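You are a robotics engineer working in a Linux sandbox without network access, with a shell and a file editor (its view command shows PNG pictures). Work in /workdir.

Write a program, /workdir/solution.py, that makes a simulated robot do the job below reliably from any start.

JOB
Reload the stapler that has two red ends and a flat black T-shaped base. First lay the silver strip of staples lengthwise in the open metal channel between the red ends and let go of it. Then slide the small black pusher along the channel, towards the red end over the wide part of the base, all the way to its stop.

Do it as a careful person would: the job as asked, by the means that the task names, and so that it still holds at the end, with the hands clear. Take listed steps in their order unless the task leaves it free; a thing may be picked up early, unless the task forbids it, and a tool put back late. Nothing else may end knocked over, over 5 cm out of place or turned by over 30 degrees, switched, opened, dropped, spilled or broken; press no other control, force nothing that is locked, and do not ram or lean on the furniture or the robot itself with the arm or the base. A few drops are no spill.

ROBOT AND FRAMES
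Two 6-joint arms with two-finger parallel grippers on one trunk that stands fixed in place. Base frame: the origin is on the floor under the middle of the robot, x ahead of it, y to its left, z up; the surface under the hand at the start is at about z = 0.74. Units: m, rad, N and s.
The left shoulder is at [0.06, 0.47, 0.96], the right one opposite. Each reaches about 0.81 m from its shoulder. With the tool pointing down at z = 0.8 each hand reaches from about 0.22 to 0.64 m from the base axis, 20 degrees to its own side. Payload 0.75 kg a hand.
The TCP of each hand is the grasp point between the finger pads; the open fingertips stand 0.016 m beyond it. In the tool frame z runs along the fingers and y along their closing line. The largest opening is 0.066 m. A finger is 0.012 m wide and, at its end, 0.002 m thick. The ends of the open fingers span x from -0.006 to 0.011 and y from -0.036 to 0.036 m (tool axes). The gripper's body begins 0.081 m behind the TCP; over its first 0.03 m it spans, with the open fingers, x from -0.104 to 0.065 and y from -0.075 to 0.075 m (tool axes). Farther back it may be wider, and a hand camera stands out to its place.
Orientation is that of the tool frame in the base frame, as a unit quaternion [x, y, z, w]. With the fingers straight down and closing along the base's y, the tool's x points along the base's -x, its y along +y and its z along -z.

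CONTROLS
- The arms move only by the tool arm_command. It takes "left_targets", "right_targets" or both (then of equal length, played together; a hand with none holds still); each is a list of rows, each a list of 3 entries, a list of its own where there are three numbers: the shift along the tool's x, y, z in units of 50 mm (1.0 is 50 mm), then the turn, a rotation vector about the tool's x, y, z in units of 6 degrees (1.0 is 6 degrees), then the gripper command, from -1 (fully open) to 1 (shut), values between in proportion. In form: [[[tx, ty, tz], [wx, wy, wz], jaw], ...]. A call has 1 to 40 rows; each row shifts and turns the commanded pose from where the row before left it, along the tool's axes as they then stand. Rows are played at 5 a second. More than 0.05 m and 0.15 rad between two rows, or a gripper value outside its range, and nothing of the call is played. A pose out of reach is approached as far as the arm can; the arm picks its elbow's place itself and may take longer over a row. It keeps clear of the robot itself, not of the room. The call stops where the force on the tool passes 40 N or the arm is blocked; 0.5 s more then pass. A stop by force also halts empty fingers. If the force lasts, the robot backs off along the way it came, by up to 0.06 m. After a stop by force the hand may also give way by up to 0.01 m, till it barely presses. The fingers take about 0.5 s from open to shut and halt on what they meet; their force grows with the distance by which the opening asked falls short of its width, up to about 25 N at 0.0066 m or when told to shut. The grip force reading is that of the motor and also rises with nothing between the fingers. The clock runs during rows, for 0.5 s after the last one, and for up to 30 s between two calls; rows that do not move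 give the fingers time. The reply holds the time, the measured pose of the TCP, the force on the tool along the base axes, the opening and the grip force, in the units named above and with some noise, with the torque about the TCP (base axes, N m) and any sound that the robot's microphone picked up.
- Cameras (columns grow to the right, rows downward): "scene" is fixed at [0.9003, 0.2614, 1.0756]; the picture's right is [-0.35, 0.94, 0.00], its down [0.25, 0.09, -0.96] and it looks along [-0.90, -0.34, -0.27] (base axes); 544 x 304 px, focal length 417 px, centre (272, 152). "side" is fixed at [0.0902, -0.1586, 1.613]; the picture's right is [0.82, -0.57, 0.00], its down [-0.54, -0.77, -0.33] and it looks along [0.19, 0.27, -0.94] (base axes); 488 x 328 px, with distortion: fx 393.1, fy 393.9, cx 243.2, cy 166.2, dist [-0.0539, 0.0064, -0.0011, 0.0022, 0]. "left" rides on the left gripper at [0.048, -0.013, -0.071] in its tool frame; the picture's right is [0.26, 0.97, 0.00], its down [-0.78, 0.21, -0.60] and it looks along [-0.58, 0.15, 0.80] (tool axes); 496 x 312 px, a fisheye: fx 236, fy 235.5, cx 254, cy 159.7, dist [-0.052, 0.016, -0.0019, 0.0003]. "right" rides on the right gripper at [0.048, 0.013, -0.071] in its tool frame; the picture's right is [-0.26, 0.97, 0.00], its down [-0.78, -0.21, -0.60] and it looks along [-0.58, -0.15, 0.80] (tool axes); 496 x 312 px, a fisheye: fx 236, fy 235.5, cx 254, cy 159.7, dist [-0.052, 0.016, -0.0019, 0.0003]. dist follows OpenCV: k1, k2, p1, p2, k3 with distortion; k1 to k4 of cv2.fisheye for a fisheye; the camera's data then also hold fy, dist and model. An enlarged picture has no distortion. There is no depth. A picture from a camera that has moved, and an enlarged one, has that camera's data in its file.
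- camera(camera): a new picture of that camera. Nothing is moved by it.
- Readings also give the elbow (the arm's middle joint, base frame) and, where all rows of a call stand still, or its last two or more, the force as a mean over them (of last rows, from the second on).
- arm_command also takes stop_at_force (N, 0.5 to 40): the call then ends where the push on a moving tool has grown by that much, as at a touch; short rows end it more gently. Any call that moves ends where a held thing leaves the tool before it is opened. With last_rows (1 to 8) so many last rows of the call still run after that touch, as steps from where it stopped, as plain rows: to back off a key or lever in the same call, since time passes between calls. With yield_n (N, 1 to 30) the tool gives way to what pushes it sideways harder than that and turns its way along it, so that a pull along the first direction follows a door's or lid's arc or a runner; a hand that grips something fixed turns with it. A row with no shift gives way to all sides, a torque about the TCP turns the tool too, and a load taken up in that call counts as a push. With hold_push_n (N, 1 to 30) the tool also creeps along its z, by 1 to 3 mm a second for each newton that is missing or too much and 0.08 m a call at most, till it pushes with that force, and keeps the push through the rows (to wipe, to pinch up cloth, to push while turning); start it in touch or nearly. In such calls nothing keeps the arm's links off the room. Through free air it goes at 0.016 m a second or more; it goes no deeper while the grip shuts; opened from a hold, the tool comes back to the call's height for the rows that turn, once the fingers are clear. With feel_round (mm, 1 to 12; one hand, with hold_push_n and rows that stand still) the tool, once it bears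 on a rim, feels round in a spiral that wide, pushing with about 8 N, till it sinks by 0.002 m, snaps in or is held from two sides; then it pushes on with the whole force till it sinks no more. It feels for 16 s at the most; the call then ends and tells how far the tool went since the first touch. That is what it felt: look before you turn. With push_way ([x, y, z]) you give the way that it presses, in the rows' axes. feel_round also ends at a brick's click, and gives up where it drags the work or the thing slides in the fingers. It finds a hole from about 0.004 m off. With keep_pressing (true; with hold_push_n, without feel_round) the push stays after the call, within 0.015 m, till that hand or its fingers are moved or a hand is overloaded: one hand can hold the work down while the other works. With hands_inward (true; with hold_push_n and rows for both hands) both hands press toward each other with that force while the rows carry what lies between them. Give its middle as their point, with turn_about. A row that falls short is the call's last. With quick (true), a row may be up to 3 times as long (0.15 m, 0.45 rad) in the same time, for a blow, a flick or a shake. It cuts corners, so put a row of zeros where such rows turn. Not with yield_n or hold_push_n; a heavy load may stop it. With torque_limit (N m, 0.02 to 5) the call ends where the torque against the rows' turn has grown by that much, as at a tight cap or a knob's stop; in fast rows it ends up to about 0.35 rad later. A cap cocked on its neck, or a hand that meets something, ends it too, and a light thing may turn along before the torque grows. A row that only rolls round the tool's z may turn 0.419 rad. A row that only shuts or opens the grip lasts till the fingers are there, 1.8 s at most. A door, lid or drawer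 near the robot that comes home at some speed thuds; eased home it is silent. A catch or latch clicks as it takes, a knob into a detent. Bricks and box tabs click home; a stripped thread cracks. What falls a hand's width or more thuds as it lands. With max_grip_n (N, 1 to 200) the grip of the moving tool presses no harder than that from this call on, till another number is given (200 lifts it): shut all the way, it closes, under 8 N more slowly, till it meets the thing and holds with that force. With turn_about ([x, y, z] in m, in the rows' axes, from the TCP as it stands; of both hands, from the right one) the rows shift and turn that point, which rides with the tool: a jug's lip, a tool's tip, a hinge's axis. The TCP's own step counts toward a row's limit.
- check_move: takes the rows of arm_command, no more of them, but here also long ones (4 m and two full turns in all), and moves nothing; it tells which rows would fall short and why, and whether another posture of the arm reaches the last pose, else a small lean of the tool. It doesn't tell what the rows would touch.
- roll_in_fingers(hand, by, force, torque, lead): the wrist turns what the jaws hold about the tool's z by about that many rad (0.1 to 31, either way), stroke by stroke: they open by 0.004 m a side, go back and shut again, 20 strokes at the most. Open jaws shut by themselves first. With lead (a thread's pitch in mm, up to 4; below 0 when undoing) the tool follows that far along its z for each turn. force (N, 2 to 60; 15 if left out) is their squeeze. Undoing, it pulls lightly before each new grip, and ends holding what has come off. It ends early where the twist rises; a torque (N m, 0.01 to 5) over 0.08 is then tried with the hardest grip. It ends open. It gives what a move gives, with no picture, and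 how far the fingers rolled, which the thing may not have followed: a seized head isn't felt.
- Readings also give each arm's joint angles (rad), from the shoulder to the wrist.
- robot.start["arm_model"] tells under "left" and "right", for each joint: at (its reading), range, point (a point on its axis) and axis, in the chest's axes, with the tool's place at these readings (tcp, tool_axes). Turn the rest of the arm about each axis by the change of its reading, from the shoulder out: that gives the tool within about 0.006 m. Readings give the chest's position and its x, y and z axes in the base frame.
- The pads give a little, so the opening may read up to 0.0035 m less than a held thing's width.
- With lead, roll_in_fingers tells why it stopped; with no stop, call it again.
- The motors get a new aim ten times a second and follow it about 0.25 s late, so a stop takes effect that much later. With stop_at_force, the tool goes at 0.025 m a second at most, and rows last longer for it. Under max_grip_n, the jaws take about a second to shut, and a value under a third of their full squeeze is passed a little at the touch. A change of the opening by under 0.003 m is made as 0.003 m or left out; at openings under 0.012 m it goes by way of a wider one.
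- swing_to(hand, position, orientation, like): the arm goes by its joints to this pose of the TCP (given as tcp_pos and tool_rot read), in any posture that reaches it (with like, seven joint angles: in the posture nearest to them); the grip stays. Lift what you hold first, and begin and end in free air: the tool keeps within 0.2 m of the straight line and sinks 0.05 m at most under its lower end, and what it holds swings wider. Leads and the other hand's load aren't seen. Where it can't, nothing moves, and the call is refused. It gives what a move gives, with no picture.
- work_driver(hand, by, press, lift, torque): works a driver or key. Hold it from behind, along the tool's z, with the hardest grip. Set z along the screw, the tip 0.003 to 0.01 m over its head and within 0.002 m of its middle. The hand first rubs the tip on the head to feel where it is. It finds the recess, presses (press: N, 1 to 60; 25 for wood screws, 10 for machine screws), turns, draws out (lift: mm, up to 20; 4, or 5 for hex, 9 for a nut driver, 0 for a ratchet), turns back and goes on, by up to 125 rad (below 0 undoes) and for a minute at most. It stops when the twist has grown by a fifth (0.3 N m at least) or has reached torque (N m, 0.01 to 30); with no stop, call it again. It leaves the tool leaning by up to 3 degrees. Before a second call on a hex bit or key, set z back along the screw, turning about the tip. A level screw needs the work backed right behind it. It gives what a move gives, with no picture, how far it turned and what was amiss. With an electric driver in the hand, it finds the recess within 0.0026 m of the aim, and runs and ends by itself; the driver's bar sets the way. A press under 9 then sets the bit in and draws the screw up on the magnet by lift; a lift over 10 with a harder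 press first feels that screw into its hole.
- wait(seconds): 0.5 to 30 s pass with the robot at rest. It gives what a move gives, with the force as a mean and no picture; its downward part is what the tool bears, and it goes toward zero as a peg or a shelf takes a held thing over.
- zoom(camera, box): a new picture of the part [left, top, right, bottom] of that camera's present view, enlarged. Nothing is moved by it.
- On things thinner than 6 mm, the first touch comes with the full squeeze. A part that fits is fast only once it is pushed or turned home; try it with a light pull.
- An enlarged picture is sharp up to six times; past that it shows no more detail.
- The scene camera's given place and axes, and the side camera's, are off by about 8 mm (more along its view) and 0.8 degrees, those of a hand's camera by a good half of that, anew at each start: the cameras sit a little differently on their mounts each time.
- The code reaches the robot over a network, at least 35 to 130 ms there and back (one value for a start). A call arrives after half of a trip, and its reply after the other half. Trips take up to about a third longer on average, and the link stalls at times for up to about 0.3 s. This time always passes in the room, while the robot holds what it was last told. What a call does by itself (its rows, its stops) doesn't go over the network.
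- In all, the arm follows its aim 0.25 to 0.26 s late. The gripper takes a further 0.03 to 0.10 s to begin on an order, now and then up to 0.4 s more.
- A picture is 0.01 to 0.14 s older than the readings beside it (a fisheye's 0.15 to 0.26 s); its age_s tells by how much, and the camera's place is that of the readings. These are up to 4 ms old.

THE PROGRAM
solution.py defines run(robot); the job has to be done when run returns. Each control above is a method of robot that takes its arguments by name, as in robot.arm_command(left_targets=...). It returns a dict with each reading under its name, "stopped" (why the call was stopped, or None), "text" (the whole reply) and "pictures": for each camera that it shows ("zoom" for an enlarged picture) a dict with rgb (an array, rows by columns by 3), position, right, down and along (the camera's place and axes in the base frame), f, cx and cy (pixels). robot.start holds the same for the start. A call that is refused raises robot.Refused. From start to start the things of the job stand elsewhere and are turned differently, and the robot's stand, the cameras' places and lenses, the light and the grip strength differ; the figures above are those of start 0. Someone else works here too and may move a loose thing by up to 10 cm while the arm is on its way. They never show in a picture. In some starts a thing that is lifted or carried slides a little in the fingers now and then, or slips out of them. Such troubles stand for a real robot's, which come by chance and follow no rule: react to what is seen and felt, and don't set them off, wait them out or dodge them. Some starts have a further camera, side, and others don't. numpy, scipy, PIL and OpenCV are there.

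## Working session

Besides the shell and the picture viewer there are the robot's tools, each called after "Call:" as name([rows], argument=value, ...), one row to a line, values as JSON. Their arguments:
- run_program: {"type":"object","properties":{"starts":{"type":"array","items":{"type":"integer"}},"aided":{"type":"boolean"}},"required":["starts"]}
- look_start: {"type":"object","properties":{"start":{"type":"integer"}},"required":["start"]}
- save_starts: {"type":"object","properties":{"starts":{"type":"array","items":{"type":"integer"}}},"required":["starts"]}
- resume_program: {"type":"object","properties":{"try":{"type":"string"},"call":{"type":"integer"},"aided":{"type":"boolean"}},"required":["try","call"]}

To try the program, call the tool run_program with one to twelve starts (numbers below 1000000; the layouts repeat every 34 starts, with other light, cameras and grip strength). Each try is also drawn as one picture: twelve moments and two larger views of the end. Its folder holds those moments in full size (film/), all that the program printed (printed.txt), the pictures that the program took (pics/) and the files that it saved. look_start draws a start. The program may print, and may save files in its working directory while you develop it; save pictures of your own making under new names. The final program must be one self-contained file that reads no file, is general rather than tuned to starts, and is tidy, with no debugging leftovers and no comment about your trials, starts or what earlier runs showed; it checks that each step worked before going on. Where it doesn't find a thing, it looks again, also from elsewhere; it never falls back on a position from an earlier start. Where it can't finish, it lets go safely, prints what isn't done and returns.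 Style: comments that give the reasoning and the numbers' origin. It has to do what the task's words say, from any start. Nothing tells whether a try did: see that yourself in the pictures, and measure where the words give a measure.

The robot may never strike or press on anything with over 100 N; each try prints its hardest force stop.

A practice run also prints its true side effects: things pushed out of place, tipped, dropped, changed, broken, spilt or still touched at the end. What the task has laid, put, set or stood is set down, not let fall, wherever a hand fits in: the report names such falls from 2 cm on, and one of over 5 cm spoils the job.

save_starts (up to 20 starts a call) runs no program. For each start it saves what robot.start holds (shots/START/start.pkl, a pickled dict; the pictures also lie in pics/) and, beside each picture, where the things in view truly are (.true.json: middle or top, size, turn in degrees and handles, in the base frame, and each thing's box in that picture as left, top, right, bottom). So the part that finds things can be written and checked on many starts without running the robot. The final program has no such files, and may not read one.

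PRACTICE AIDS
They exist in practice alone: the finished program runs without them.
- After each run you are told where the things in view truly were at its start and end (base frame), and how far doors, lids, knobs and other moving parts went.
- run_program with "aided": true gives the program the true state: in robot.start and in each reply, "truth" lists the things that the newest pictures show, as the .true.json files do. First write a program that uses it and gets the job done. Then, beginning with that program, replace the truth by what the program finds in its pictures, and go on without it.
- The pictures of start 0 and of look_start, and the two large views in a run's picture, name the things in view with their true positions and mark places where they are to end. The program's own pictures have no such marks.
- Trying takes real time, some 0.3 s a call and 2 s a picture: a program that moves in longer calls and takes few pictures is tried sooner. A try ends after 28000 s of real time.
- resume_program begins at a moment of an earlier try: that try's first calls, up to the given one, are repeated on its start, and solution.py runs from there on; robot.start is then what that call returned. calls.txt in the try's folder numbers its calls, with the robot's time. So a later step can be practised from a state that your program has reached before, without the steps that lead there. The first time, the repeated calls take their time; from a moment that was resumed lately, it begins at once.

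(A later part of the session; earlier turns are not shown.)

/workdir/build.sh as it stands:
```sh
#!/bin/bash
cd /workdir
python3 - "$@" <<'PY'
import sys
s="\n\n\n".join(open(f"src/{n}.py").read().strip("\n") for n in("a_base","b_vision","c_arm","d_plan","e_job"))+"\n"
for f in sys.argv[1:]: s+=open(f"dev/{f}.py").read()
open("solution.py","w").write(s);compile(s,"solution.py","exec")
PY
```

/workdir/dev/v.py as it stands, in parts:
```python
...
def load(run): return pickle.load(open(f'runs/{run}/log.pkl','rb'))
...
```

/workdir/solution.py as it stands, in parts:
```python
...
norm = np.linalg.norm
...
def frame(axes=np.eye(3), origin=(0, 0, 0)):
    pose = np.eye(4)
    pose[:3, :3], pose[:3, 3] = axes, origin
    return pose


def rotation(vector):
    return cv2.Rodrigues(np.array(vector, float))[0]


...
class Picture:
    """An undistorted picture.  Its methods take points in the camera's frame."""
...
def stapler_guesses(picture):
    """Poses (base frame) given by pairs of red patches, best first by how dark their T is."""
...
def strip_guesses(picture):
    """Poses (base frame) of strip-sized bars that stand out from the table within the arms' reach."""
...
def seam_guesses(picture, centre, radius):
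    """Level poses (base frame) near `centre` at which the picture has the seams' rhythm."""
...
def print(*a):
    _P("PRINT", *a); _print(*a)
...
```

View /workdir/runs/018_start77/film.png

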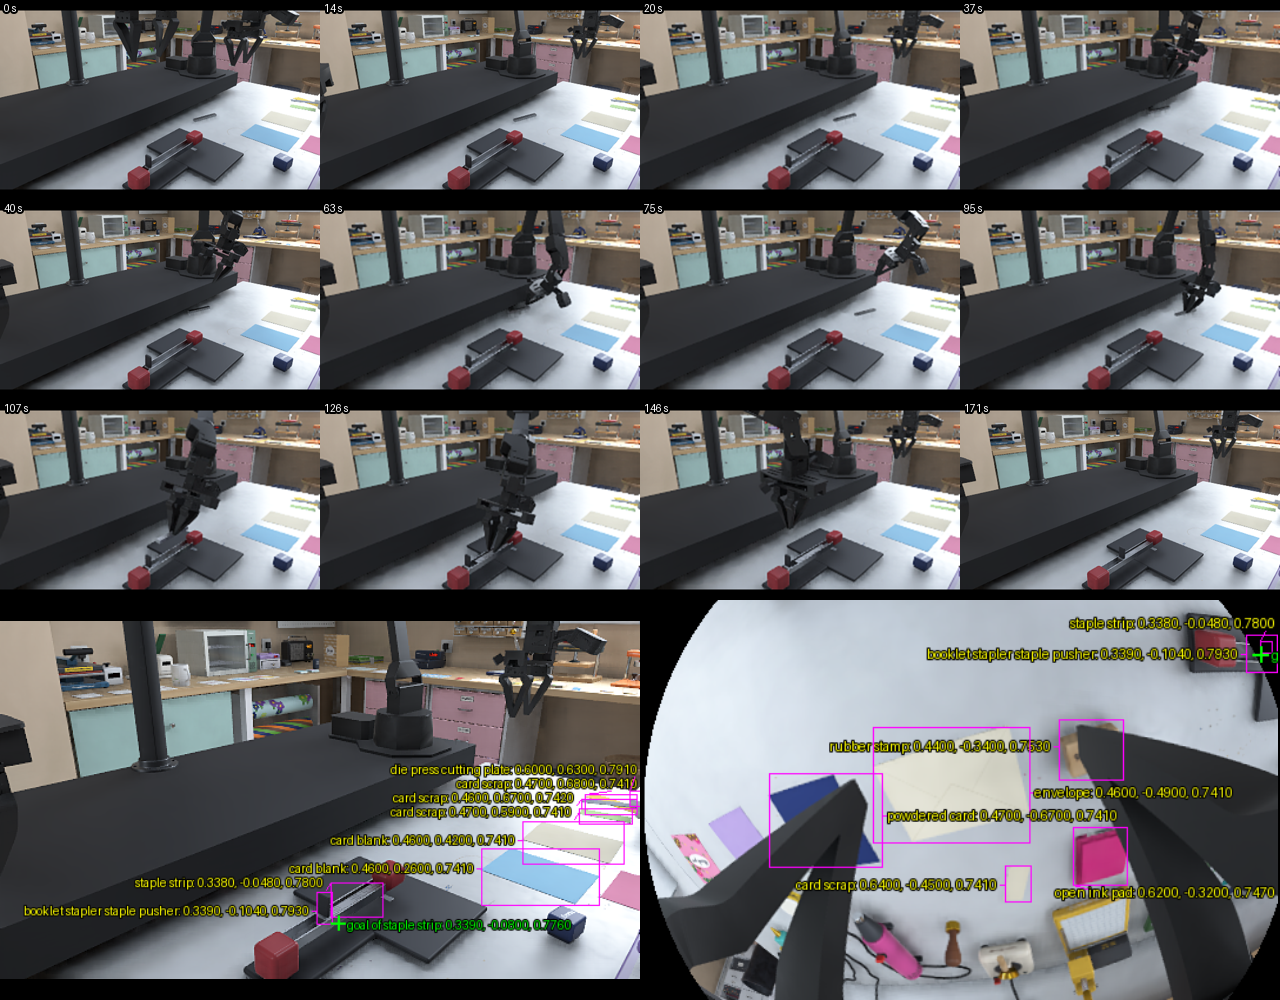

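```bash
cd /workdir && ./build.sh && cat > dev/t22.py <<'E'
import pickle,sys,glob,traceback,collections,warnings,json,numpy as np
sys.path.insert(0,'/workdir')
from solution import *
warnings.simplefilter('error')
import multiprocessing as mp,os
def job(d):
    rng=np.random.default_rng(abs(hash(d))%1000); out=collections.Counter()
    start,log,fits=pickle.load(open(d+'/log.pkl','rb'))
    for name,n,pose,free,guess,a,r in fits:
        data=list(log[n-1][2]['pictures'].values())[0]
        for k in range(3):
            D=dict(data)
            if k==2: D['rgb']=np.full_like(data['rgb'],rng.choice([0,128,255]))
            p=Picture(D,pose)
            if rng.random()<.15: p.free[:]=0
            s=rng.choice([.03,.1,.3])
            g=guess@frame(rotation(rng.normal(size=3)*s*2),rng.normal(size=3)*s) if k<2 else guess
            calls=[(name,lambda:globals()[name](p,g,*a))]
            if rng.random()<.2: calls+=[('sg',lambda:stapler_guesses(p)),('st',lambda:strip_guesses(p)),('se',lambda:seam_guesses(p,(pose@g)[:3,3],.04))]
            for nm,f in calls:
                try:
                    x=f(); out[nm,'none' if x is None else 'some']+=1
                    if nm in('fit_strip','fit_stapler') and x is not None and r is not None and norm((x-r)[:3,3])>.012: out[nm,'WRONG']+=1
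                except Exception as e:
                    tb=traceback.extract_tb(e.__traceback__); fr=[t for t in tb if 'solution' in t.filename]
                    out[nm,type(e).__name__,str(e)[:60],tuple((t.name,t.lineno) for t in fr[-2:]),bool(p.free.any())]+=1
    return out
with mp.Pool(os.cpu_count()) as P: R=sum(P.map(job,sorted(glob.glob('runs/018_*'))),collections.Counter())
for k,v in sorted(R.items(),key=str): print(k,v)
print({t['centre'][2] for f in glob.glob('shots/*/pics/*.true.json') for t in json.load(open(f))['things'] if t['name']=='staple strip'})
E
time python3 dev/t22.py
```

```text
('fit_fingers', 'some') 87
('fit_pusher', 'none') 54
('fit_pusher', 'some') 18
('fit_stapler', 'ValueError', 'cannot reshape array of size 0 into shape (0,newaxis,2)', (('visible', 359), ('sample', 198)), True) 1
('fit_stapler', 'WRONG') 1
('fit_stapler', 'none') 393
('fit_stapler', 'some') 23
('fit_strip', 'WRONG') 3
('fit_strip', 'none') 629
('fit_strip', 'some') 22
('se', 'some') 233
('sg', 'some') 233
('st', 'IndexError', 'index -1 is out of bounds for axis 0 with size 0', (('strip_guesses', 496),), False) 37
('st', 'some') 196
{0.744}Exception ignored in: <_io.FileIO name='runs/018_start46/log.pkl' mode='rb' closefd=True>
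Traceback (most recent call last):
  File "/workdir/dev/t22.py", line 8, in job
    start,log,fits=pickle.load(open(d+'/log.pkl','rb'))
ResourceWarning: unclosed file <_io.BufferedReader name='runs/018_start46/log.pkl'>
Exception ignored in: <_io.FileIO name='runs/018_start48/log.pkl' mode='rb' closefd=True>
Traceback (most recent call last):
  File "/workdir/dev/t22.py", line 8, in job
    start,log,fits=pickle.load(open(d+'/log.pkl','rb'))
ResourceWarning: unclosed file <_io.BufferedReader name='runs/018_start48/log.pkl'>
Exception ignored in: <_io.FileIO name='runs/018_start47/log.pkl' mode='rb' closefd=True>
Traceback (most recent call last):
  File "/workdir/dev/t22.py", line 8, in job
    start,log,fits=pickle.load(open(d+'/log.pkl','rb'))
ResourceWarning: unclosed file <_io.BufferedReader name='runs/018_start47/log.pkl'>
Exception ignored in: <_io.FileIO name='runs/018_start49/log.pkl' mode='rb' closefd=True>
Traceback (most recent call last):
  File "/workdir/dev/t22.py", line 8, in job
    start,log,fits=pickle.load(open(d+'/log.pkl','rb'))
ResourceWarning: unclosed file <_io.BufferedReader name='runs/018_start49/log.pkl'>
Exception ignored in: <_io.FileIO name='runs/018_start50/log.pkl' mode='rb' closefd=True>
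Traceback (most recent call last):
  File "/workdir/dev/t22.py", line 8, in job
    start,log,fits=pickle.load(open(d+'/log.pkl','rb'))
ResourceWarning: unclosed file <_io.BufferedReader name='runs/018_start50/log.pkl'>
Exception ignored in: <_io.FileIO name='runs/018_start52/log.pkl' mode='rb' closefd=True>
Traceback (most recent call last):
  File "/workdir/dev/t22.py", line 8, in job
    start,log,fits=pickle.load(open(d+'/log.pkl','rb'))
ResourceWarning: unclosed file <_io.BufferedReader name='runs/018_start52/log.pkl'>
Exception ignored in: <_io.FileIO name='runs/018_start51/log.pkl' mode='rb' closefd=True>
Traceback (most recent call last):
  File "/workdir/dev/t22.py", line 8, in job
    start,log,fits=pickle.load(open(d+'/log.pkl','rb'))
ResourceWarning: unclosed file <_io.BufferedReader name='runs/018_start51/log.pkl'>
Exception ignored in: <_io.FileIO name='runs/018_start53/log.pkl' mode='rb' closefd=True>
Traceback (most recent call last):
  File "/workdir/dev/t22.py", line 8, in job
    start,log,fits=pickle.load(open(d+'/log.pkl','rb'))
ResourceWarning: unclosed file <_io.BufferedReader name='runs/018_start53/log.pkl'>
Exception ignored in: <_io.FileIO name='runs/018_start54/log.pkl' mode='rb' closefd=True>
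Traceback (most recent call last):
  File "/workdir/dev/t22.py", line 8, in job
    start,log,fits=pickle.load(open(d+'/log.pkl','rb'))
ResourceWarning: unclosed file <_io.BufferedReader name='runs/018_start54/log.pkl'>
Exception ignored in: <_io.FileIO name='runs/018_start59/log.pkl' mode='rb' closefd=True>
Traceback (most recent call last):
  File "/workdir/dev/t22.py", line 8, in job
    start,log,fits=pickle.load(open(d+'/log.pkl','rb'))
ResourceWarning: unclosed file <_io.BufferedReader name='runs/018_start59/log.pkl'>
Exception ignored in: <_io.FileIO name='runs/018_start55/log.pkl' mode='rb' closefd=True>
Traceback (most recent call last):
  File "/workdir/dev/t22.py", line 8, in job
    start,log,fits=pickle.load(open(d+'/log.pkl','rb'))
ResourceWarning: unclosed file <_io.BufferedReader name='runs/018_start55/log.pkl'>
Exception ignored in: <_io.FileIO name='runs/018_start77/log.pkl' mode='rb' closefd=True>
Traceback (most recent call last):
  File "/workdir/dev/t22.py", line 8, in job
    start,log,fits=pickle.load(open(d+'/log.pkl','rb'))
ResourceWarning: unclosed file <_io.BufferedReader name='runs/018_start77/log.pkl'>
Exception ignored in: <_io.FileIO name='shots/3/pics/000_side.true.json' mode='rb' closefd=True>
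Traceback (most recent call last):
  File "/workdir/dev/t22.py", line 30, in <module>
    print({t['centre'][2] for f in glob.glob('shots/*/pics/*.true.json') for t in json.load(open(f))['things'] if t['name']=='staple strip'})
ResourceWarning: unclosed file <_io.TextIOWrapper name='shots/3/pics/000_side.true.json' mode='r' encoding='UTF-8'>
Exception ignored in: <_io.FileIO name='shots/3/pics/000_scene.true.json' mode='rb' closefd=True>
Traceback (most recent call last):
  File "/workdir/dev/t22.py", line 30, in <module>
    print({t['centre'][2] for f in glob.glob('shots/*/pics/*.true.json') for t in json.load(open(f))['things'] if t['name']=='staple strip'})
ResourceWarning: unclosed file <_io.TextIOWrapper name='shots/3/pics/000_scene.true.json' mode='r' encoding='UTF-8'>
Exception ignored in: <_io.FileIO name='shots/3/pics/000_right.true.json' mode='rb' closefd=True>
Traceback (most recent call last):
  File "/workdir/dev/t22.py", line 30, in <module>
    print({t['centre'][2] for f in glob.glob('shots/*/pics/*.true.json') for t in json.load(open(f))['things'] if t['name']=='staple strip'})
ResourceWarning: unclosed file <_io.TextIOWrapper name='shots/3/pics/000_right.true.json' mode='r' encoding='UTF-8'>
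Exception ignored in: <_io.FileIO name='shots/3/pics/000_left.true.json' mode='rb' closefd=True>
Traceback (most recent call last):
  File "/workdir/dev/t22.py", line 30, in <module>
    print({t['centre'][2] for f in glob.glob('shots/*/pics/*.true.json') for t in json.load(open(f))['things'] if t['name']=='staple strip'})
ResourceWarning: unclosed file <_io.TextIOWrapper name='shots/3/pics/000_left.true.json' mode='r' encoding='UTF-8'>
Exception ignored in: <_io.FileIO name='shots/39/pics/000_side.true.json' mode='rb' closefd=True>
Traceback (most recent call last):
  File "/workdir/dev/t22.py", line 30, in <module>
    print({t['centre'][2] for f in glob.glob('shots/*/pics/*.true.json') for t in json.load(open(f))['things'] if t['name']=='staple strip'})
ResourceWarning: unclosed file <_io.TextIOWrapper name='shots/39/pics/000_side.true.json' mode='r' encoding='UTF-8'>
Exception ignored in: <_io.FileIO name='shots/39/pics/000_scene.true.json' mode='rb' closefd=True>
Traceback (most recent call last):
  File "/workdir/dev/t22.py", line 30, in <module>
    print({t['centre'][2] for f in glob.glob('shots/*/pics/*.true.json') for t in json.load(open(f))['things'] if t['name']=='staple strip'})
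ResourceWarning: unclosed file <_io.TextIOWrapper name='shots/39/pics/000_scene.true.json' mode='r' encoding='UTF-8'>
Exception ignored in: <_io.FileIO name='shots/39/pics/000_right.true.json' mode='rb' closefd=True>
Traceback (most recent call last):
  File "/workdir/dev/t22.py", line 30, in <module>
    print({t['centre'][2] for f in glob.glob('shots/*/pics/*.true.json') for t in json.load(open(f))['things'] if t['name']=='staple strip'})
ResourceWarning: unclosed file <_io.TextIOWrapper name='shots/39/pics/000_right.true.json' mode='r' encoding='UTF-8'>
Exception ignored in: <_io.FileIO name='shots/39/pics/000_left.true.json' mode='rb' closefd=True>
Traceback (most recent call last):
  File "/workdir/dev/t22.py", line 30, in <module>
    print({t['centre'][2] for f in glob.glob('shots/*/pics/*.true.json') for t in json.load(open(f))['things'] if t['name']=='staple strip'})
ResourceWarning: unclosed file <_io.TextIOWrapper name='shots/39/pics/000_left.true.json' mode='r' encoding='UTF-8'>
Exception ignored in: <_io.FileIO name='shots/23/pics/000_side.true.json' mode='rb' closefd=True>
Traceback (most recent call last):
  File "/workdir/dev/t22.py", line 30, in <module>
    print({t['centre'][2] for f in glob.glob('shots/*/pics/*.true.json') for t in json.load(open(f))['things'] if t['name']=='staple strip'})
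ResourceWarning: unclosed file <_io.TextIOWrapper name='shots/23/pics/000_side.true.json' mode='r' encoding='UTF-8'>
Exception ignored in: <_io.FileIO name='shots/23/pics/000_scene.true.json' mode='rb' closefd=True>
Traceback (most recent call last):
  File "/workdir/dev/t22.py", line 30, in <module>
    print({t['centre'][2] for f in glob.glob('shots/*/pics/*.true.json') for t in json.load(open(f))['things'] if t['name']=='staple strip'})
ResourceWarning: unclosed file <_io.TextIOWrapper name='shots/23/pics/000_scene.true.json' mode='r' encoding='UTF-8'>
Exception ignored in: <_io.FileIO name='shots/23/pics/000_right.true.json' mode='rb' closefd=True>
Traceback (most recent call last):
  File "/workdir/dev/t22.py", line 30, in <module>
    print({t['centre'][2] for f in glob.glob('shots/*/pics/*.true.json') for t in json.load(open(f))['things'] if t['name']=='staple strip'})
ResourceWarning: unclosed file <_io.TextIOWrapper name='shots/23/pics/000_right.true.json' mode='r' encoding='UTF-8'>
Exception ignored in: <_io.FileIO name='shots/23/pics/000_left.true.json' mode='rb' closefd=True>
Traceback (most recent call last):
  File "/workdir/dev/t22.py", line 30, in <module>
    print({t['centre'][2] for f in glob.glob('shots/*/pics/*.true.json') for t in json.load(open(f))['things'] if t['name']=='staple strip'})
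ResourceWarning: unclosed file <_io.TextIOWrapper name='shots/23/pics/000_left.true.json' mode='r' encoding='UTF-8'>
Exception ignored in: <_io.FileIO name='shots/33/pics/000_side.true.json' mode='rb' closefd=True>
Traceback (most recent call last):
  File "/workdir/dev/t22.py", line 30, in <module>
    print({t['centre'][2] for f in glob.glob('shots/*/pics/*.true.json') for t in json.load(open(f))['things'] if t['name']=='staple strip'})
ResourceWarning: unclosed file <_io.TextIOWrapper name='shots/33/pics/000_side.true.json' mode='r' encoding='UTF-8'>
Exception ignored in: <_io.FileIO name='shots/33/pics/000_scene.true.json' mode='rb' closefd=True>
Traceback (most recent call last):
  File "/workdir/dev/t22.py", line 30, in <module>
    print({t['centre'][2] for f in glob.glob('shots/*/pics/*.true.json') for t in json.load(open(f))['things'] if t['name']=='staple strip'})
ResourceWarning: unclosed file <_io.TextIOWrapper name='shots/33/pics/000_scene.true.json' mode='r' encoding='UTF-8'>
Exception ignored in: <_io.FileIO name='shots/33/pics/000_right.true.json' mode='rb' closefd=True>
Traceback (most recent call last):
  File "/workdir/dev/t22.py", line 30, in <module>
    print({t['centre'][2] for f in glob.glob('shots/*/pics/*.true.json') for t in json.load(open(f))['things'] if t['name']=='staple strip'})
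ResourceWarning: unclosed file <_io.TextIOWrapper name='shots/33/pics/000_right.true.json' mode='r' encoding='UTF-8'>
Exception ignored in: <_io.FileIO name='shots/33/pics/000_left.true.json' mode='rb' closefd=True>
Traceback (most recent call last):
  File "/workdir/dev/t22.py", line 30, in <module>
    print({t['centre'][2] for f in glob.glob('shots/*/pics/*.true.json') for t in json.load(open(f))['things'] if t['name']=='staple strip'})
ResourceWarning: unclosed file <_io.TextIOWrapper name='shots/33/pics/000_left.true.json' mode='r' encoding='UTF-8'>
Exception ignored in: <_io.FileIO name='shots/8/pics/000_side.true.json' mode='rb' closefd=True>
Traceback (most recent call last):
  File "/workdir/dev/t22.py", line 30, in <module>
    print({t['centre'][2] for f in glob.glob('shots/*/pics/*.true.json') for t in json.load(open(f))['things'] if t['name']=='staple strip'})
ResourceWarning: unclosed file <_io.TextIOWrapper name='shots/8/pics/000_side.true.json' mode='r' encoding='UTF-8'>
Exception ignored in: <_io.FileIO name='shots/8/pics/000_scene.true.json' mode='rb' closefd=True>
Traceback (most recent call last):
  File "/workdir/dev/t22.py", line 30, in <module>
    print({t['centre'][2] for f in glob.glob('shots/*/pics/*.true.json') for t in json.load(open(f))['things'] if t['name']=='staple strip'})
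ResourceWarning: unclosed file <_io.TextIOWrapper name='shots/8/pics/000_scene.true.json' mode='r' encoding='UTF-8'>
Exception ignored in: <_io.FileIO name='shots/8/pics/000_right.true.json' mode='rb' closefd=True>
Traceback (most recent call last):
  File "/workdir/dev/t22.py", line 30, in <module>
    print({t['centre'][2] for f in glob.glob('shots/*/pics/*.true.json') for t in json.load(open(f))['things'] if t['name']=='staple strip'})
ResourceWarning: unclosed file <_io.TextIOWrapper name='shots/8/pics/000_right.true.json' mode='r' encoding='UTF-8'>
Exception ignored in: <_io.FileIO name='shots/8/pics/000_left.true.json' mode='rb' closefd=True>
Traceback (most recent call last):
  File "/workdir/dev/t22.py", line 30, in <module>
    print({t['centre'][2] for f in glob.glob('shots/*/pics/*.true.json') for t in json.load(open(f))['things'] if t['name']=='staple strip'})
ResourceWarning: unclosed file <_io.TextIOWrapper name='shots/8/pics/000_left.true.json' mode='r' encoding='UTF-8'>
Exception ignored in: <_io.FileIO name='shots/5/pics/000_side.true.json' mode='rb' closefd=True>
Traceback (most recent call last):
  File "/workdir/dev/t22.py", line 30, in <module>
    print({t['centre'][2] for f in glob.glob('shots/*/pics/*.true.json') for t in json.load(open(f))['things'] if t['name']=='staple strip'})
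ResourceWarning: unclosed file <_io.TextIOWrapper name='shots/5/pics/000_side.true.json' mode='r' encoding='UTF-8'>
Exception ignored in: <_io.FileIO name='shots/5/pics/000_scene.true.json' mode='rb' closefd=True>
Traceback (most recent call last):
  File "/workdir/dev/t22.py", line 30, in <module>
    print({t['centre'][2] for f in glob.glob('shots/*/pics/*.true.json') for t in json.load(open(f))['things'] if t['name']=='staple strip'})
ResourceWarning: unclosed file <_io.TextIOWrapper name='shots/5/pics/000_scene.true.json' mode='r' encoding='UTF-8'>
Exception ignored in: <_io.FileIO name='shots/5/pics/000_right.true.json' mode='rb' closefd=True>
Traceback (most recent call last):
  File "/workdir/dev/t22.py", line 30, in <module>
    print({t['centre'][2] for f in glob.glob('shots/*/pics/*.true.json') for t in json.load(open(f))['things'] if t['name']=='staple strip'})
ResourceWarning: unclosed file <_io.TextIOWrapper name='shots/5/pics/000_right.true.json' mode='r' encoding='UTF-8'>
Exception ignored in: <_io.FileIO name='shots/5/pics/000_left.true.json' mode='rb' closefd=True>
Traceback (most recent call last):
  File "/workdir/dev/t22.py", line 30, in <module>
    print({t['centre'][2] for f in glob.glob('shots/*/pics/*.true.json') for t in json.load(open(f))['things'] if t['name']=='staple strip'})
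ResourceWarning: unclosed file <_io.TextIOWrapper name='shots/5/pics/000_left.true.json' mode='r' encoding='UTF-8'>
Exception ignored in: <_io.FileIO name='shots/17/pics/000_side.true.json' mode='rb' closefd=True>
Traceback (most recent call last):
  File "/workdir/dev/t22.py", line 30, in <module>
    print({t['centre'][2] for f in glob.glob('shots/*/pics/*.true.json') for t in json.load(open(f))['things'] if t['name']=='staple strip'})
ResourceWarning: unclosed file <_io.TextIOWrapper name='shots/17/pics/000_side.true.json' mode='r' encoding='UTF-8'>
< truncated lines 186-696 >
...: <_io.FileIO name='shots/32/pics/000_left.true.json' mode='rb' closefd=True>
Traceback (most recent call last):
  File "/workdir/dev/t22.py", line 30, in <module>
    print({t['centre'][2] for f in glob.glob('shots/*/pics/*.true.json') for t in json.load(open(f))['things'] if t['name']=='staple strip'})
ResourceWarning: unclosed file <_io.TextIOWrapper name='shots/32/pics/000_left.true.json' mode='r' encoding='UTF-8'>
Exception ignored in: <_io.FileIO name='shots/37/pics/000_side.true.json' mode='rb' closefd=True>
Traceback (most recent call last):
  File "/workdir/dev/t22.py", line 30, in <module>
    print({t['centre'][2] for f in glob.glob('shots/*/pics/*.true.json') for t in json.load(open(f))['things'] if t['name']=='staple strip'})
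ResourceWarning: unclosed file <_io.TextIOWrapper name='shots/37/pics/000_side.true.json' mode='r' encoding='UTF-8'>
Exception ignored in: <_io.FileIO name='shots/37/pics/000_scene.true.json' mode='rb' closefd=True>
Traceback (most recent call last):
  File "/workdir/dev/t22.py", line 30, in <module>
    print({t['centre'][2] for f in glob.glob('shots/*/pics/*.true.json') for t in json.load(open(f))['things'] if t['name']=='staple strip'})
ResourceWarning: unclosed file <_io.TextIOWrapper name='shots/37/pics/000_scene.true.json' mode='r' encoding='UTF-8'>
Exception ignored in: <_io.FileIO name='shots/37/pics/000_right.true.json' mode='rb' closefd=True>
Traceback (most recent call last):
  File "/workdir/dev/t22.py", line 30, in <module>
    print({t['centre'][2] for f in glob.glob('shots/*/pics/*.true.json') for t in json.load(open(f))['things'] if t['name']=='staple strip'})
ResourceWarning: unclosed file <_io.TextIOWrapper name='shots/37/pics/000_right.true.json' mode='r' encoding='UTF-8'>
Exception ignored in: <_io.FileIO name='shots/37/pics/000_left.true.json' mode='rb' closefd=True>
Traceback (most recent call last):
  File "/workdir/dev/t22.py", line 30, in <module>
    print({t['centre'][2] for f in glob.glob('shots/*/pics/*.true.json') for t in json.load(open(f))['things'] if t['name']=='staple strip'})
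ResourceWarning: unclosed file <_io.TextIOWrapper name='shots/37/pics/000_left.true.json' mode='r' encoding='UTF-8'>
Exception ignored in: <_io.FileIO name='shots/12/pics/000_side.true.json' mode='rb' closefd=True>
Traceback (most recent call last):
  File "/workdir/dev/t22.py", line 30, in <module>
    print({t['centre'][2] for f in glob.glob('shots/*/pics/*.true.json') for t in json.load(open(f))['things'] if t['name']=='staple strip'})
ResourceWarning: unclosed file <_io.TextIOWrapper name='shots/12/pics/000_side.true.json' mode='r' encoding='UTF-8'>
Exception ignored in: <_io.FileIO name='shots/12/pics/000_scene.true.json' mode='rb' closefd=True>
Traceback (most recent call last):
  File "/workdir/dev/t22.py", line 30, in <module>
    print({t['centre'][2] for f in glob.glob('shots/*/pics/*.true.json') for t in json.load(open(f))['things'] if t['name']=='staple strip'})
ResourceWarning: unclosed file <_io.TextIOWrapper name='shots/12/pics/000_scene.true.json' mode='r' encoding='UTF-8'>
Exception ignored in: <_io.FileIO name='shots/12/pics/000_right.true.json' mode='rb' closefd=True>
Traceback (most recent call last):
  File "/workdir/dev/t22.py", line 30, in <module>
    print({t['centre'][2] for f in glob.glob('shots/*/pics/*.true.json') for t in json.load(open(f))['things'] if t['name']=='staple strip'})
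ResourceWarning: unclosed file <_io.TextIOWrapper name='shots/12/pics/000_right.true.json' mode='r' encoding='UTF-8'>
Exception ignored in: <_io.FileIO name='shots/12/pics/000_left.true.json' mode='rb' closefd=True>
Traceback (most recent call last):
  File "/workdir/dev/t22.py", line 30, in <module>
    print({t['centre'][2] for f in glob.glob('shots/*/pics/*.true.json') for t in json.load(open(f))['things'] if t['name']=='staple strip'})
ResourceWarning: unclosed file <_io.TextIOWrapper name='shots/12/pics/000_left.true.json' mode='r' encoding='UTF-8'>
Exception ignored in: <_io.FileIO name='shots/16/pics/000_side.true.json' mode='rb' closefd=True>
Traceback (most recent call last):
  File "/workdir/dev/t22.py", line 30, in <module>
    print({t['centre'][2] for f in glob.glob('shots/*/pics/*.true.json') for t in json.load(open(f))['things'] if t['name']=='staple strip'})
ResourceWarning: unclosed file <_io.TextIOWrapper name='shots/16/pics/000_side.true.json' mode='r' encoding='UTF-8'>
Exception ignored in: <_io.FileIO name='shots/16/pics/000_scene.true.json' mode='rb' closefd=True>
Traceback (most recent call last):
  File "/workdir/dev/t22.py", line 30, in <module>
    print({t['centre'][2] for f in glob.glob('shots/*/pics/*.true.json') for t in json.load(open(f))['things'] if t['name']=='staple strip'})
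ResourceWarning: unclosed file <_io.TextIOWrapper name='shots/16/pics/000_scene.true.json' mode='r' encoding='UTF-8'>
Exception ignored in: <_io.FileIO name='shots/16/pics/000_right.true.json' mode='rb' closefd=True>
Traceback (most recent call last):
  File "/workdir/dev/t22.py", line 30, in <module>
    print({t['centre'][2] for f in glob.glob('shots/*/pics/*.true.json') for t in json.load(open(f))['things'] if t['name']=='staple strip'})
ResourceWarning: unclosed file <_io.TextIOWrapper name='shots/16/pics/000_right.true.json' mode='r' encoding='UTF-8'>
Exception ignored in: <_io.FileIO name='shots/16/pics/000_left.true.json' mode='rb' closefd=True>
Traceback (most recent call last):
  File "/workdir/dev/t22.py", line 30, in <module>
    print({t['centre'][2] for f in glob.glob('shots/*/pics/*.true.json') for t in json.load(open(f))['things'] if t['name']=='staple strip'})
ResourceWarning: unclosed file <_io.TextIOWrapper name='shots/16/pics/000_left.true.json' mode='r' encoding='UTF-8'>
Exception ignored in: <_io.FileIO name='shots/4/pics/000_side.true.json' mode='rb' closefd=True>
Traceback (most recent call last):
  File "/workdir/dev/t22.py", line 30, in <module>
    print({t['centre'][2] for f in glob.glob('shots/*/pics/*.true.json') for t in json.load(open(f))['things'] if t['name']=='staple strip'})
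ResourceWarning: unclosed file <_io.TextIOWrapper name='shots/4/pics/000_side.true.json' mode='r' encoding='UTF-8'>
Exception ignored in: <_io.FileIO name='shots/4/pics/000_scene.true.json' mode='rb' closefd=True>
Traceback (most recent call last):
  File "/workdir/dev/t22.py", line 30, in <module>
    print({t['centre'][2] for f in glob.glob('shots/*/pics/*.true.json') for t in json.load(open(f))['things'] if t['name']=='staple strip'})
ResourceWarning: unclosed file <_io.TextIOWrapper name='shots/4/pics/000_scene.true.json' mode='r' encoding='UTF-8'>
Exception ignored in: <_io.FileIO name='shots/4/pics/000_right.true.json' mode='rb' closefd=True>
Traceback (most recent call last):
  File "/workdir/dev/t22.py", line 30, in <module>
    print({t['centre'][2] for f in glob.glob('shots/*/pics/*.true.json') for t in json.load(open(f))['things'] if t['name']=='staple strip'})
ResourceWarning: unclosed file <_io.TextIOWrapper name='shots/4/pics/000_right.true.json' mode='r' encoding='UTF-8'>
Exception ignored in: <_io.FileIO name='shots/4/pics/000_left.true.json' mode='rb' closefd=True>
Traceback (most recent call last):
  File "/workdir/dev/t22.py", line 30, in <module>
    print({t['centre'][2] for f in glob.glob('shots/*/pics/*.true.json') for t in json.load(open(f))['things'] if t['name']=='staple strip'})
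ResourceWarning: unclosed file <_io.TextIOWrapper name='shots/4/pics/000_left.true.json' mode='r' encoding='UTF-8'>
Exception ignored in: <_io.FileIO name='shots/38/pics/000_side.true.json' mode='rb' closefd=True>
Traceback (most recent call last):
  File "/workdir/dev/t22.py", line 30, in <module>
    print({t['centre'][2] for f in glob.glob('shots/*/pics/*.true.json') for t in json.load(open(f))['things'] if t['name']=='staple strip'})
ResourceWarning: unclosed file <_io.TextIOWrapper name='shots/38/pics/000_side.true.json' mode='r' encoding='UTF-8'>
Exception ignored in: <_io.FileIO name='shots/38/pics/000_scene.true.json' mode='rb' closefd=True>
Traceback (most recent call last):
  File "/workdir/dev/t22.py", line 30, in <module>
    print({t['centre'][2] for f in glob.glob('shots/*/pics/*.true.json') for t in json.load(open(f))['things'] if t['name']=='staple strip'})
ResourceWarning: unclosed file <_io.TextIOWrapper name='shots/38/pics/000_scene.true.json' mode='r' encoding='UTF-8'>
Exception ignored in: <_io.FileIO name='shots/38/pics/000_right.true.json' mode='rb' closefd=True>
Traceback (most recent call last):
  File "/workdir/dev/t22.py", line 30, in <module>
    print({t['centre'][2] for f in glob.glob('shots/*/pics/*.true.json') for t in json.load(open(f))['things'] if t['name']=='staple strip'})
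ResourceWarning: unclosed file <_io.TextIOWrapper name='shots/38/pics/000_right.true.json' mode='r' encoding='UTF-8'>
Exception ignored in: <_io.FileIO name='shots/38/pics/000_left.true.json' mode='rb' closefd=True>
Traceback (most recent call last):
  File "/workdir/dev/t22.py", line 30, in <module>
    print({t['centre'][2] for f in glob.glob('shots/*/pics/*.true.json') for t in json.load(open(f))['things'] if t['name']=='staple strip'})
ResourceWarning: unclosed file <_io.TextIOWrapper name='shots/38/pics/000_left.true.json' mode='r' encoding='UTF-8'>
Exception ignored in: <_io.FileIO name='shots/1/pics/000_side.true.json' mode='rb' closefd=True>
Traceback (most recent call last):
  File "/workdir/dev/t22.py", line 30, in <module>
    print({t['centre'][2] for f in glob.glob('shots/*/pics/*.true.json') for t in json.load(open(f))['things'] if t['name']=='staple strip'})
ResourceWarning: unclosed file <_io.TextIOWrapper name='shots/1/pics/000_side.true.json' mode='r' encoding='UTF-8'>
Exception ignored in: <_io.FileIO name='shots/1/pics/000_scene.true.json' mode='rb' closefd=True>
Traceback (most recent call last):
  File "/workdir/dev/t22.py", line 30, in <module>
    print({t['centre'][2] for f in glob.glob('shots/*/pics/*.true.json') for t in json.load(open(f))['things'] if t['name']=='staple strip'})
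ResourceWarning: unclosed file <_io.TextIOWrapper name='shots/1/pics/000_scene.true.json' mode='r' encoding='UTF-8'>
Exception ignored in: <_io.FileIO name='shots/1/pics/000_right.true.json' mode='rb' closefd=True>
Traceback (most recent call last):
  File "/workdir/dev/t22.py", line 30, in <module>
    print({t['centre'][2] for f in glob.glob('shots/*/pics/*.true.json') for t in json.load(open(f))['things'] if t['name']=='staple strip'})
ResourceWarning: unclosed file <_io.TextIOWrapper name='shots/1/pics/000_right.true.json' mode='r' encoding='UTF-8'>
Exception ignored in: <_io.FileIO name='shots/1/pics/000_left.true.json' mode='rb' closefd=True>
Traceback (most recent call last):
  File "/workdir/dev/t22.py", line 30, in <module>
    print({t['centre'][2] for f in glob.glob('shots/*/pics/*.true.json') for t in json.load(open(f))['things'] if t['name']=='staple strip'})
ResourceWarning: unclosed file <_io.TextIOWrapper name='shots/1/pics/000_left.true.json' mode='r' encoding='UTF-8'>
Exception ignored in: <_io.FileIO name='shots/28/pics/000_side.true.json' mode='rb' closefd=True>
Traceback (most recent call last):
  File "/workdir/dev/t22.py", line 30, in <module>
    print({t['centre'][2] for f in glob.glob('shots/*/pics/*.true.json') for t in json.load(open(f))['things'] if t['name']=='staple strip'})
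ResourceWarning: unclosed file <_io.TextIOWrapper name='shots/28/pics/000_side.true.json' mode='r' encoding='UTF-8'>
Exception ignored in: <_io.FileIO name='shots/28/pics/000_scene.true.json' mode='rb' closefd=True>
Traceback (most recent call last):
  File "/workdir/dev/t22.py", line 30, in <module>
    print({t['centre'][2] for f in glob.glob('shots/*/pics/*.true.json') for t in json.load(open(f))['things'] if t['name']=='staple strip'})
ResourceWarning: unclosed file <_io.TextIOWrapper name='shots/28/pics/000_scene.true.json' mode='r' encoding='UTF-8'>
Exception ignored in: <_io.FileIO name='shots/28/pics/000_right.true.json' mode='rb' closefd=True>
Traceback (most recent call last):
  File "/workdir/dev/t22.py", line 30, in <module>
    print({t['centre'][2] for f in glob.glob('shots/*/pics/*.true.json') for t in json.load(open(f))['things'] if t['name']=='staple strip'})
ResourceWarning: unclosed file <_io.TextIOWrapper name='shots/28/pics/000_right.true.json' mode='r' encoding='UTF-8'>
Exception ignored in: <_io.FileIO name='shots/28/pics/000_left.true.json' mode='rb' closefd=True>
Traceback (most recent call last):
  File "/workdir/dev/t22.py", line 30, in <module>
    print({t['centre'][2] for f in glob.glob('shots/*/pics/*.true.json') for t in json.load(open(f))['things'] if t['name']=='staple strip'})
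ResourceWarning: unclosed file <_io.TextIOWrapper name='shots/28/pics/000_left.true.json' mode='r' encoding='UTF-8'>
Exception ignored in: <_io.FileIO name='shots/34/pics/000_side.true.json' mode='rb' closefd=True>
Traceback (most recent call last):
  File "/workdir/dev/t22.py", line 30, in <module>
    print({t['centre'][2] for f in glob.glob('shots/*/pics/*.true.json') for t in json.load(open(f))['things'] if t['name']=='staple strip'})
ResourceWarning: unclosed file <_io.TextIOWrapper name='shots/34/pics/000_side.true.json' mode='r' encoding='UTF-8'>
Exception ignored in: <_io.FileIO name='shots/34/pics/000_scene.true.json' mode='rb' closefd=True>
Traceback (most recent call last):
  File "/workdir/dev/t22.py", line 30, in <module>
    print({t['centre'][2] for f in glob.glob('shots/*/pics/*.true.json') for t in json.load(open(f))['things'] if t['name']=='staple strip'})
ResourceWarning: unclosed file <_io.TextIOWrapper name='shots/34/pics/000_scene.true.json' mode='r' encoding='UTF-8'>
Exception ignored in: <_io.FileIO name='shots/34/pics/000_right.true.json' mode='rb' closefd=True>
Traceback (most recent call last):
  File "/workdir/dev/t22.py", line 30, in <module>
    print({t['centre'][2] for f in glob.glob('shots/*/pics/*.true.json') for t in json.load(open(f))['things'] if t['name']=='staple strip'})
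ResourceWarning: unclosed file <_io.TextIOWrapper name='shots/34/pics/000_right.true.json' mode='r' encoding='UTF-8'>
Exception ignored in: <_io.FileIO name='shots/34/pics/000_left.true.json' mode='rb' closefd=True>
Traceback (most recent call last):
  File "/workdir/dev/t22.py", line 30, in <module>
    print({t['centre'][2] for f in glob.glob('shots/*/pics/*.true.json') for t in json.load(open(f))['things'] if t['name']=='staple strip'})
ResourceWarning: unclosed file <_io.TextIOWrapper name='shots/34/pics/000_left.true.json' mode='r' encoding='UTF-8'>

real	2m54.356s
user	5m19.641s
sys	0m4.801s
```

```bash
cd /workdir && awk 'length>108{print FILENAME": "FNR": "length}' src/*.py; python3 -m pyflakes solution.py 2>&1 | head; python3 - <<'E'
import re,ast
s=open('/workdir/solution.py').read()
t=ast.parse(s)
names=set()
for n in ast.walk(t):
    if isinstance(n,(ast.FunctionDef,ast.ClassDef)): names.add(n.name)
    if isinstance(n,ast.Name) and isinstance(n.ctx,ast.Store): names.add(n.id)
    if isinstance(n,ast.Attribute) and isinstance(n.ctx,ast.Store): names.add(n.attr)
print([n for n in names if len(re.findall(r'\b'+n+r'\b',s))<2])
E
```

```text
src/a_base.py: 105: 112
src/b_vision.py: 35: 117
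src/b_vision.py: 176: 109
src/c_arm.py: 104: 110
src/c_arm.py: 173: 111
src/e_job.py: 19: 109
python3.13: No module named pyflakes
[]
```

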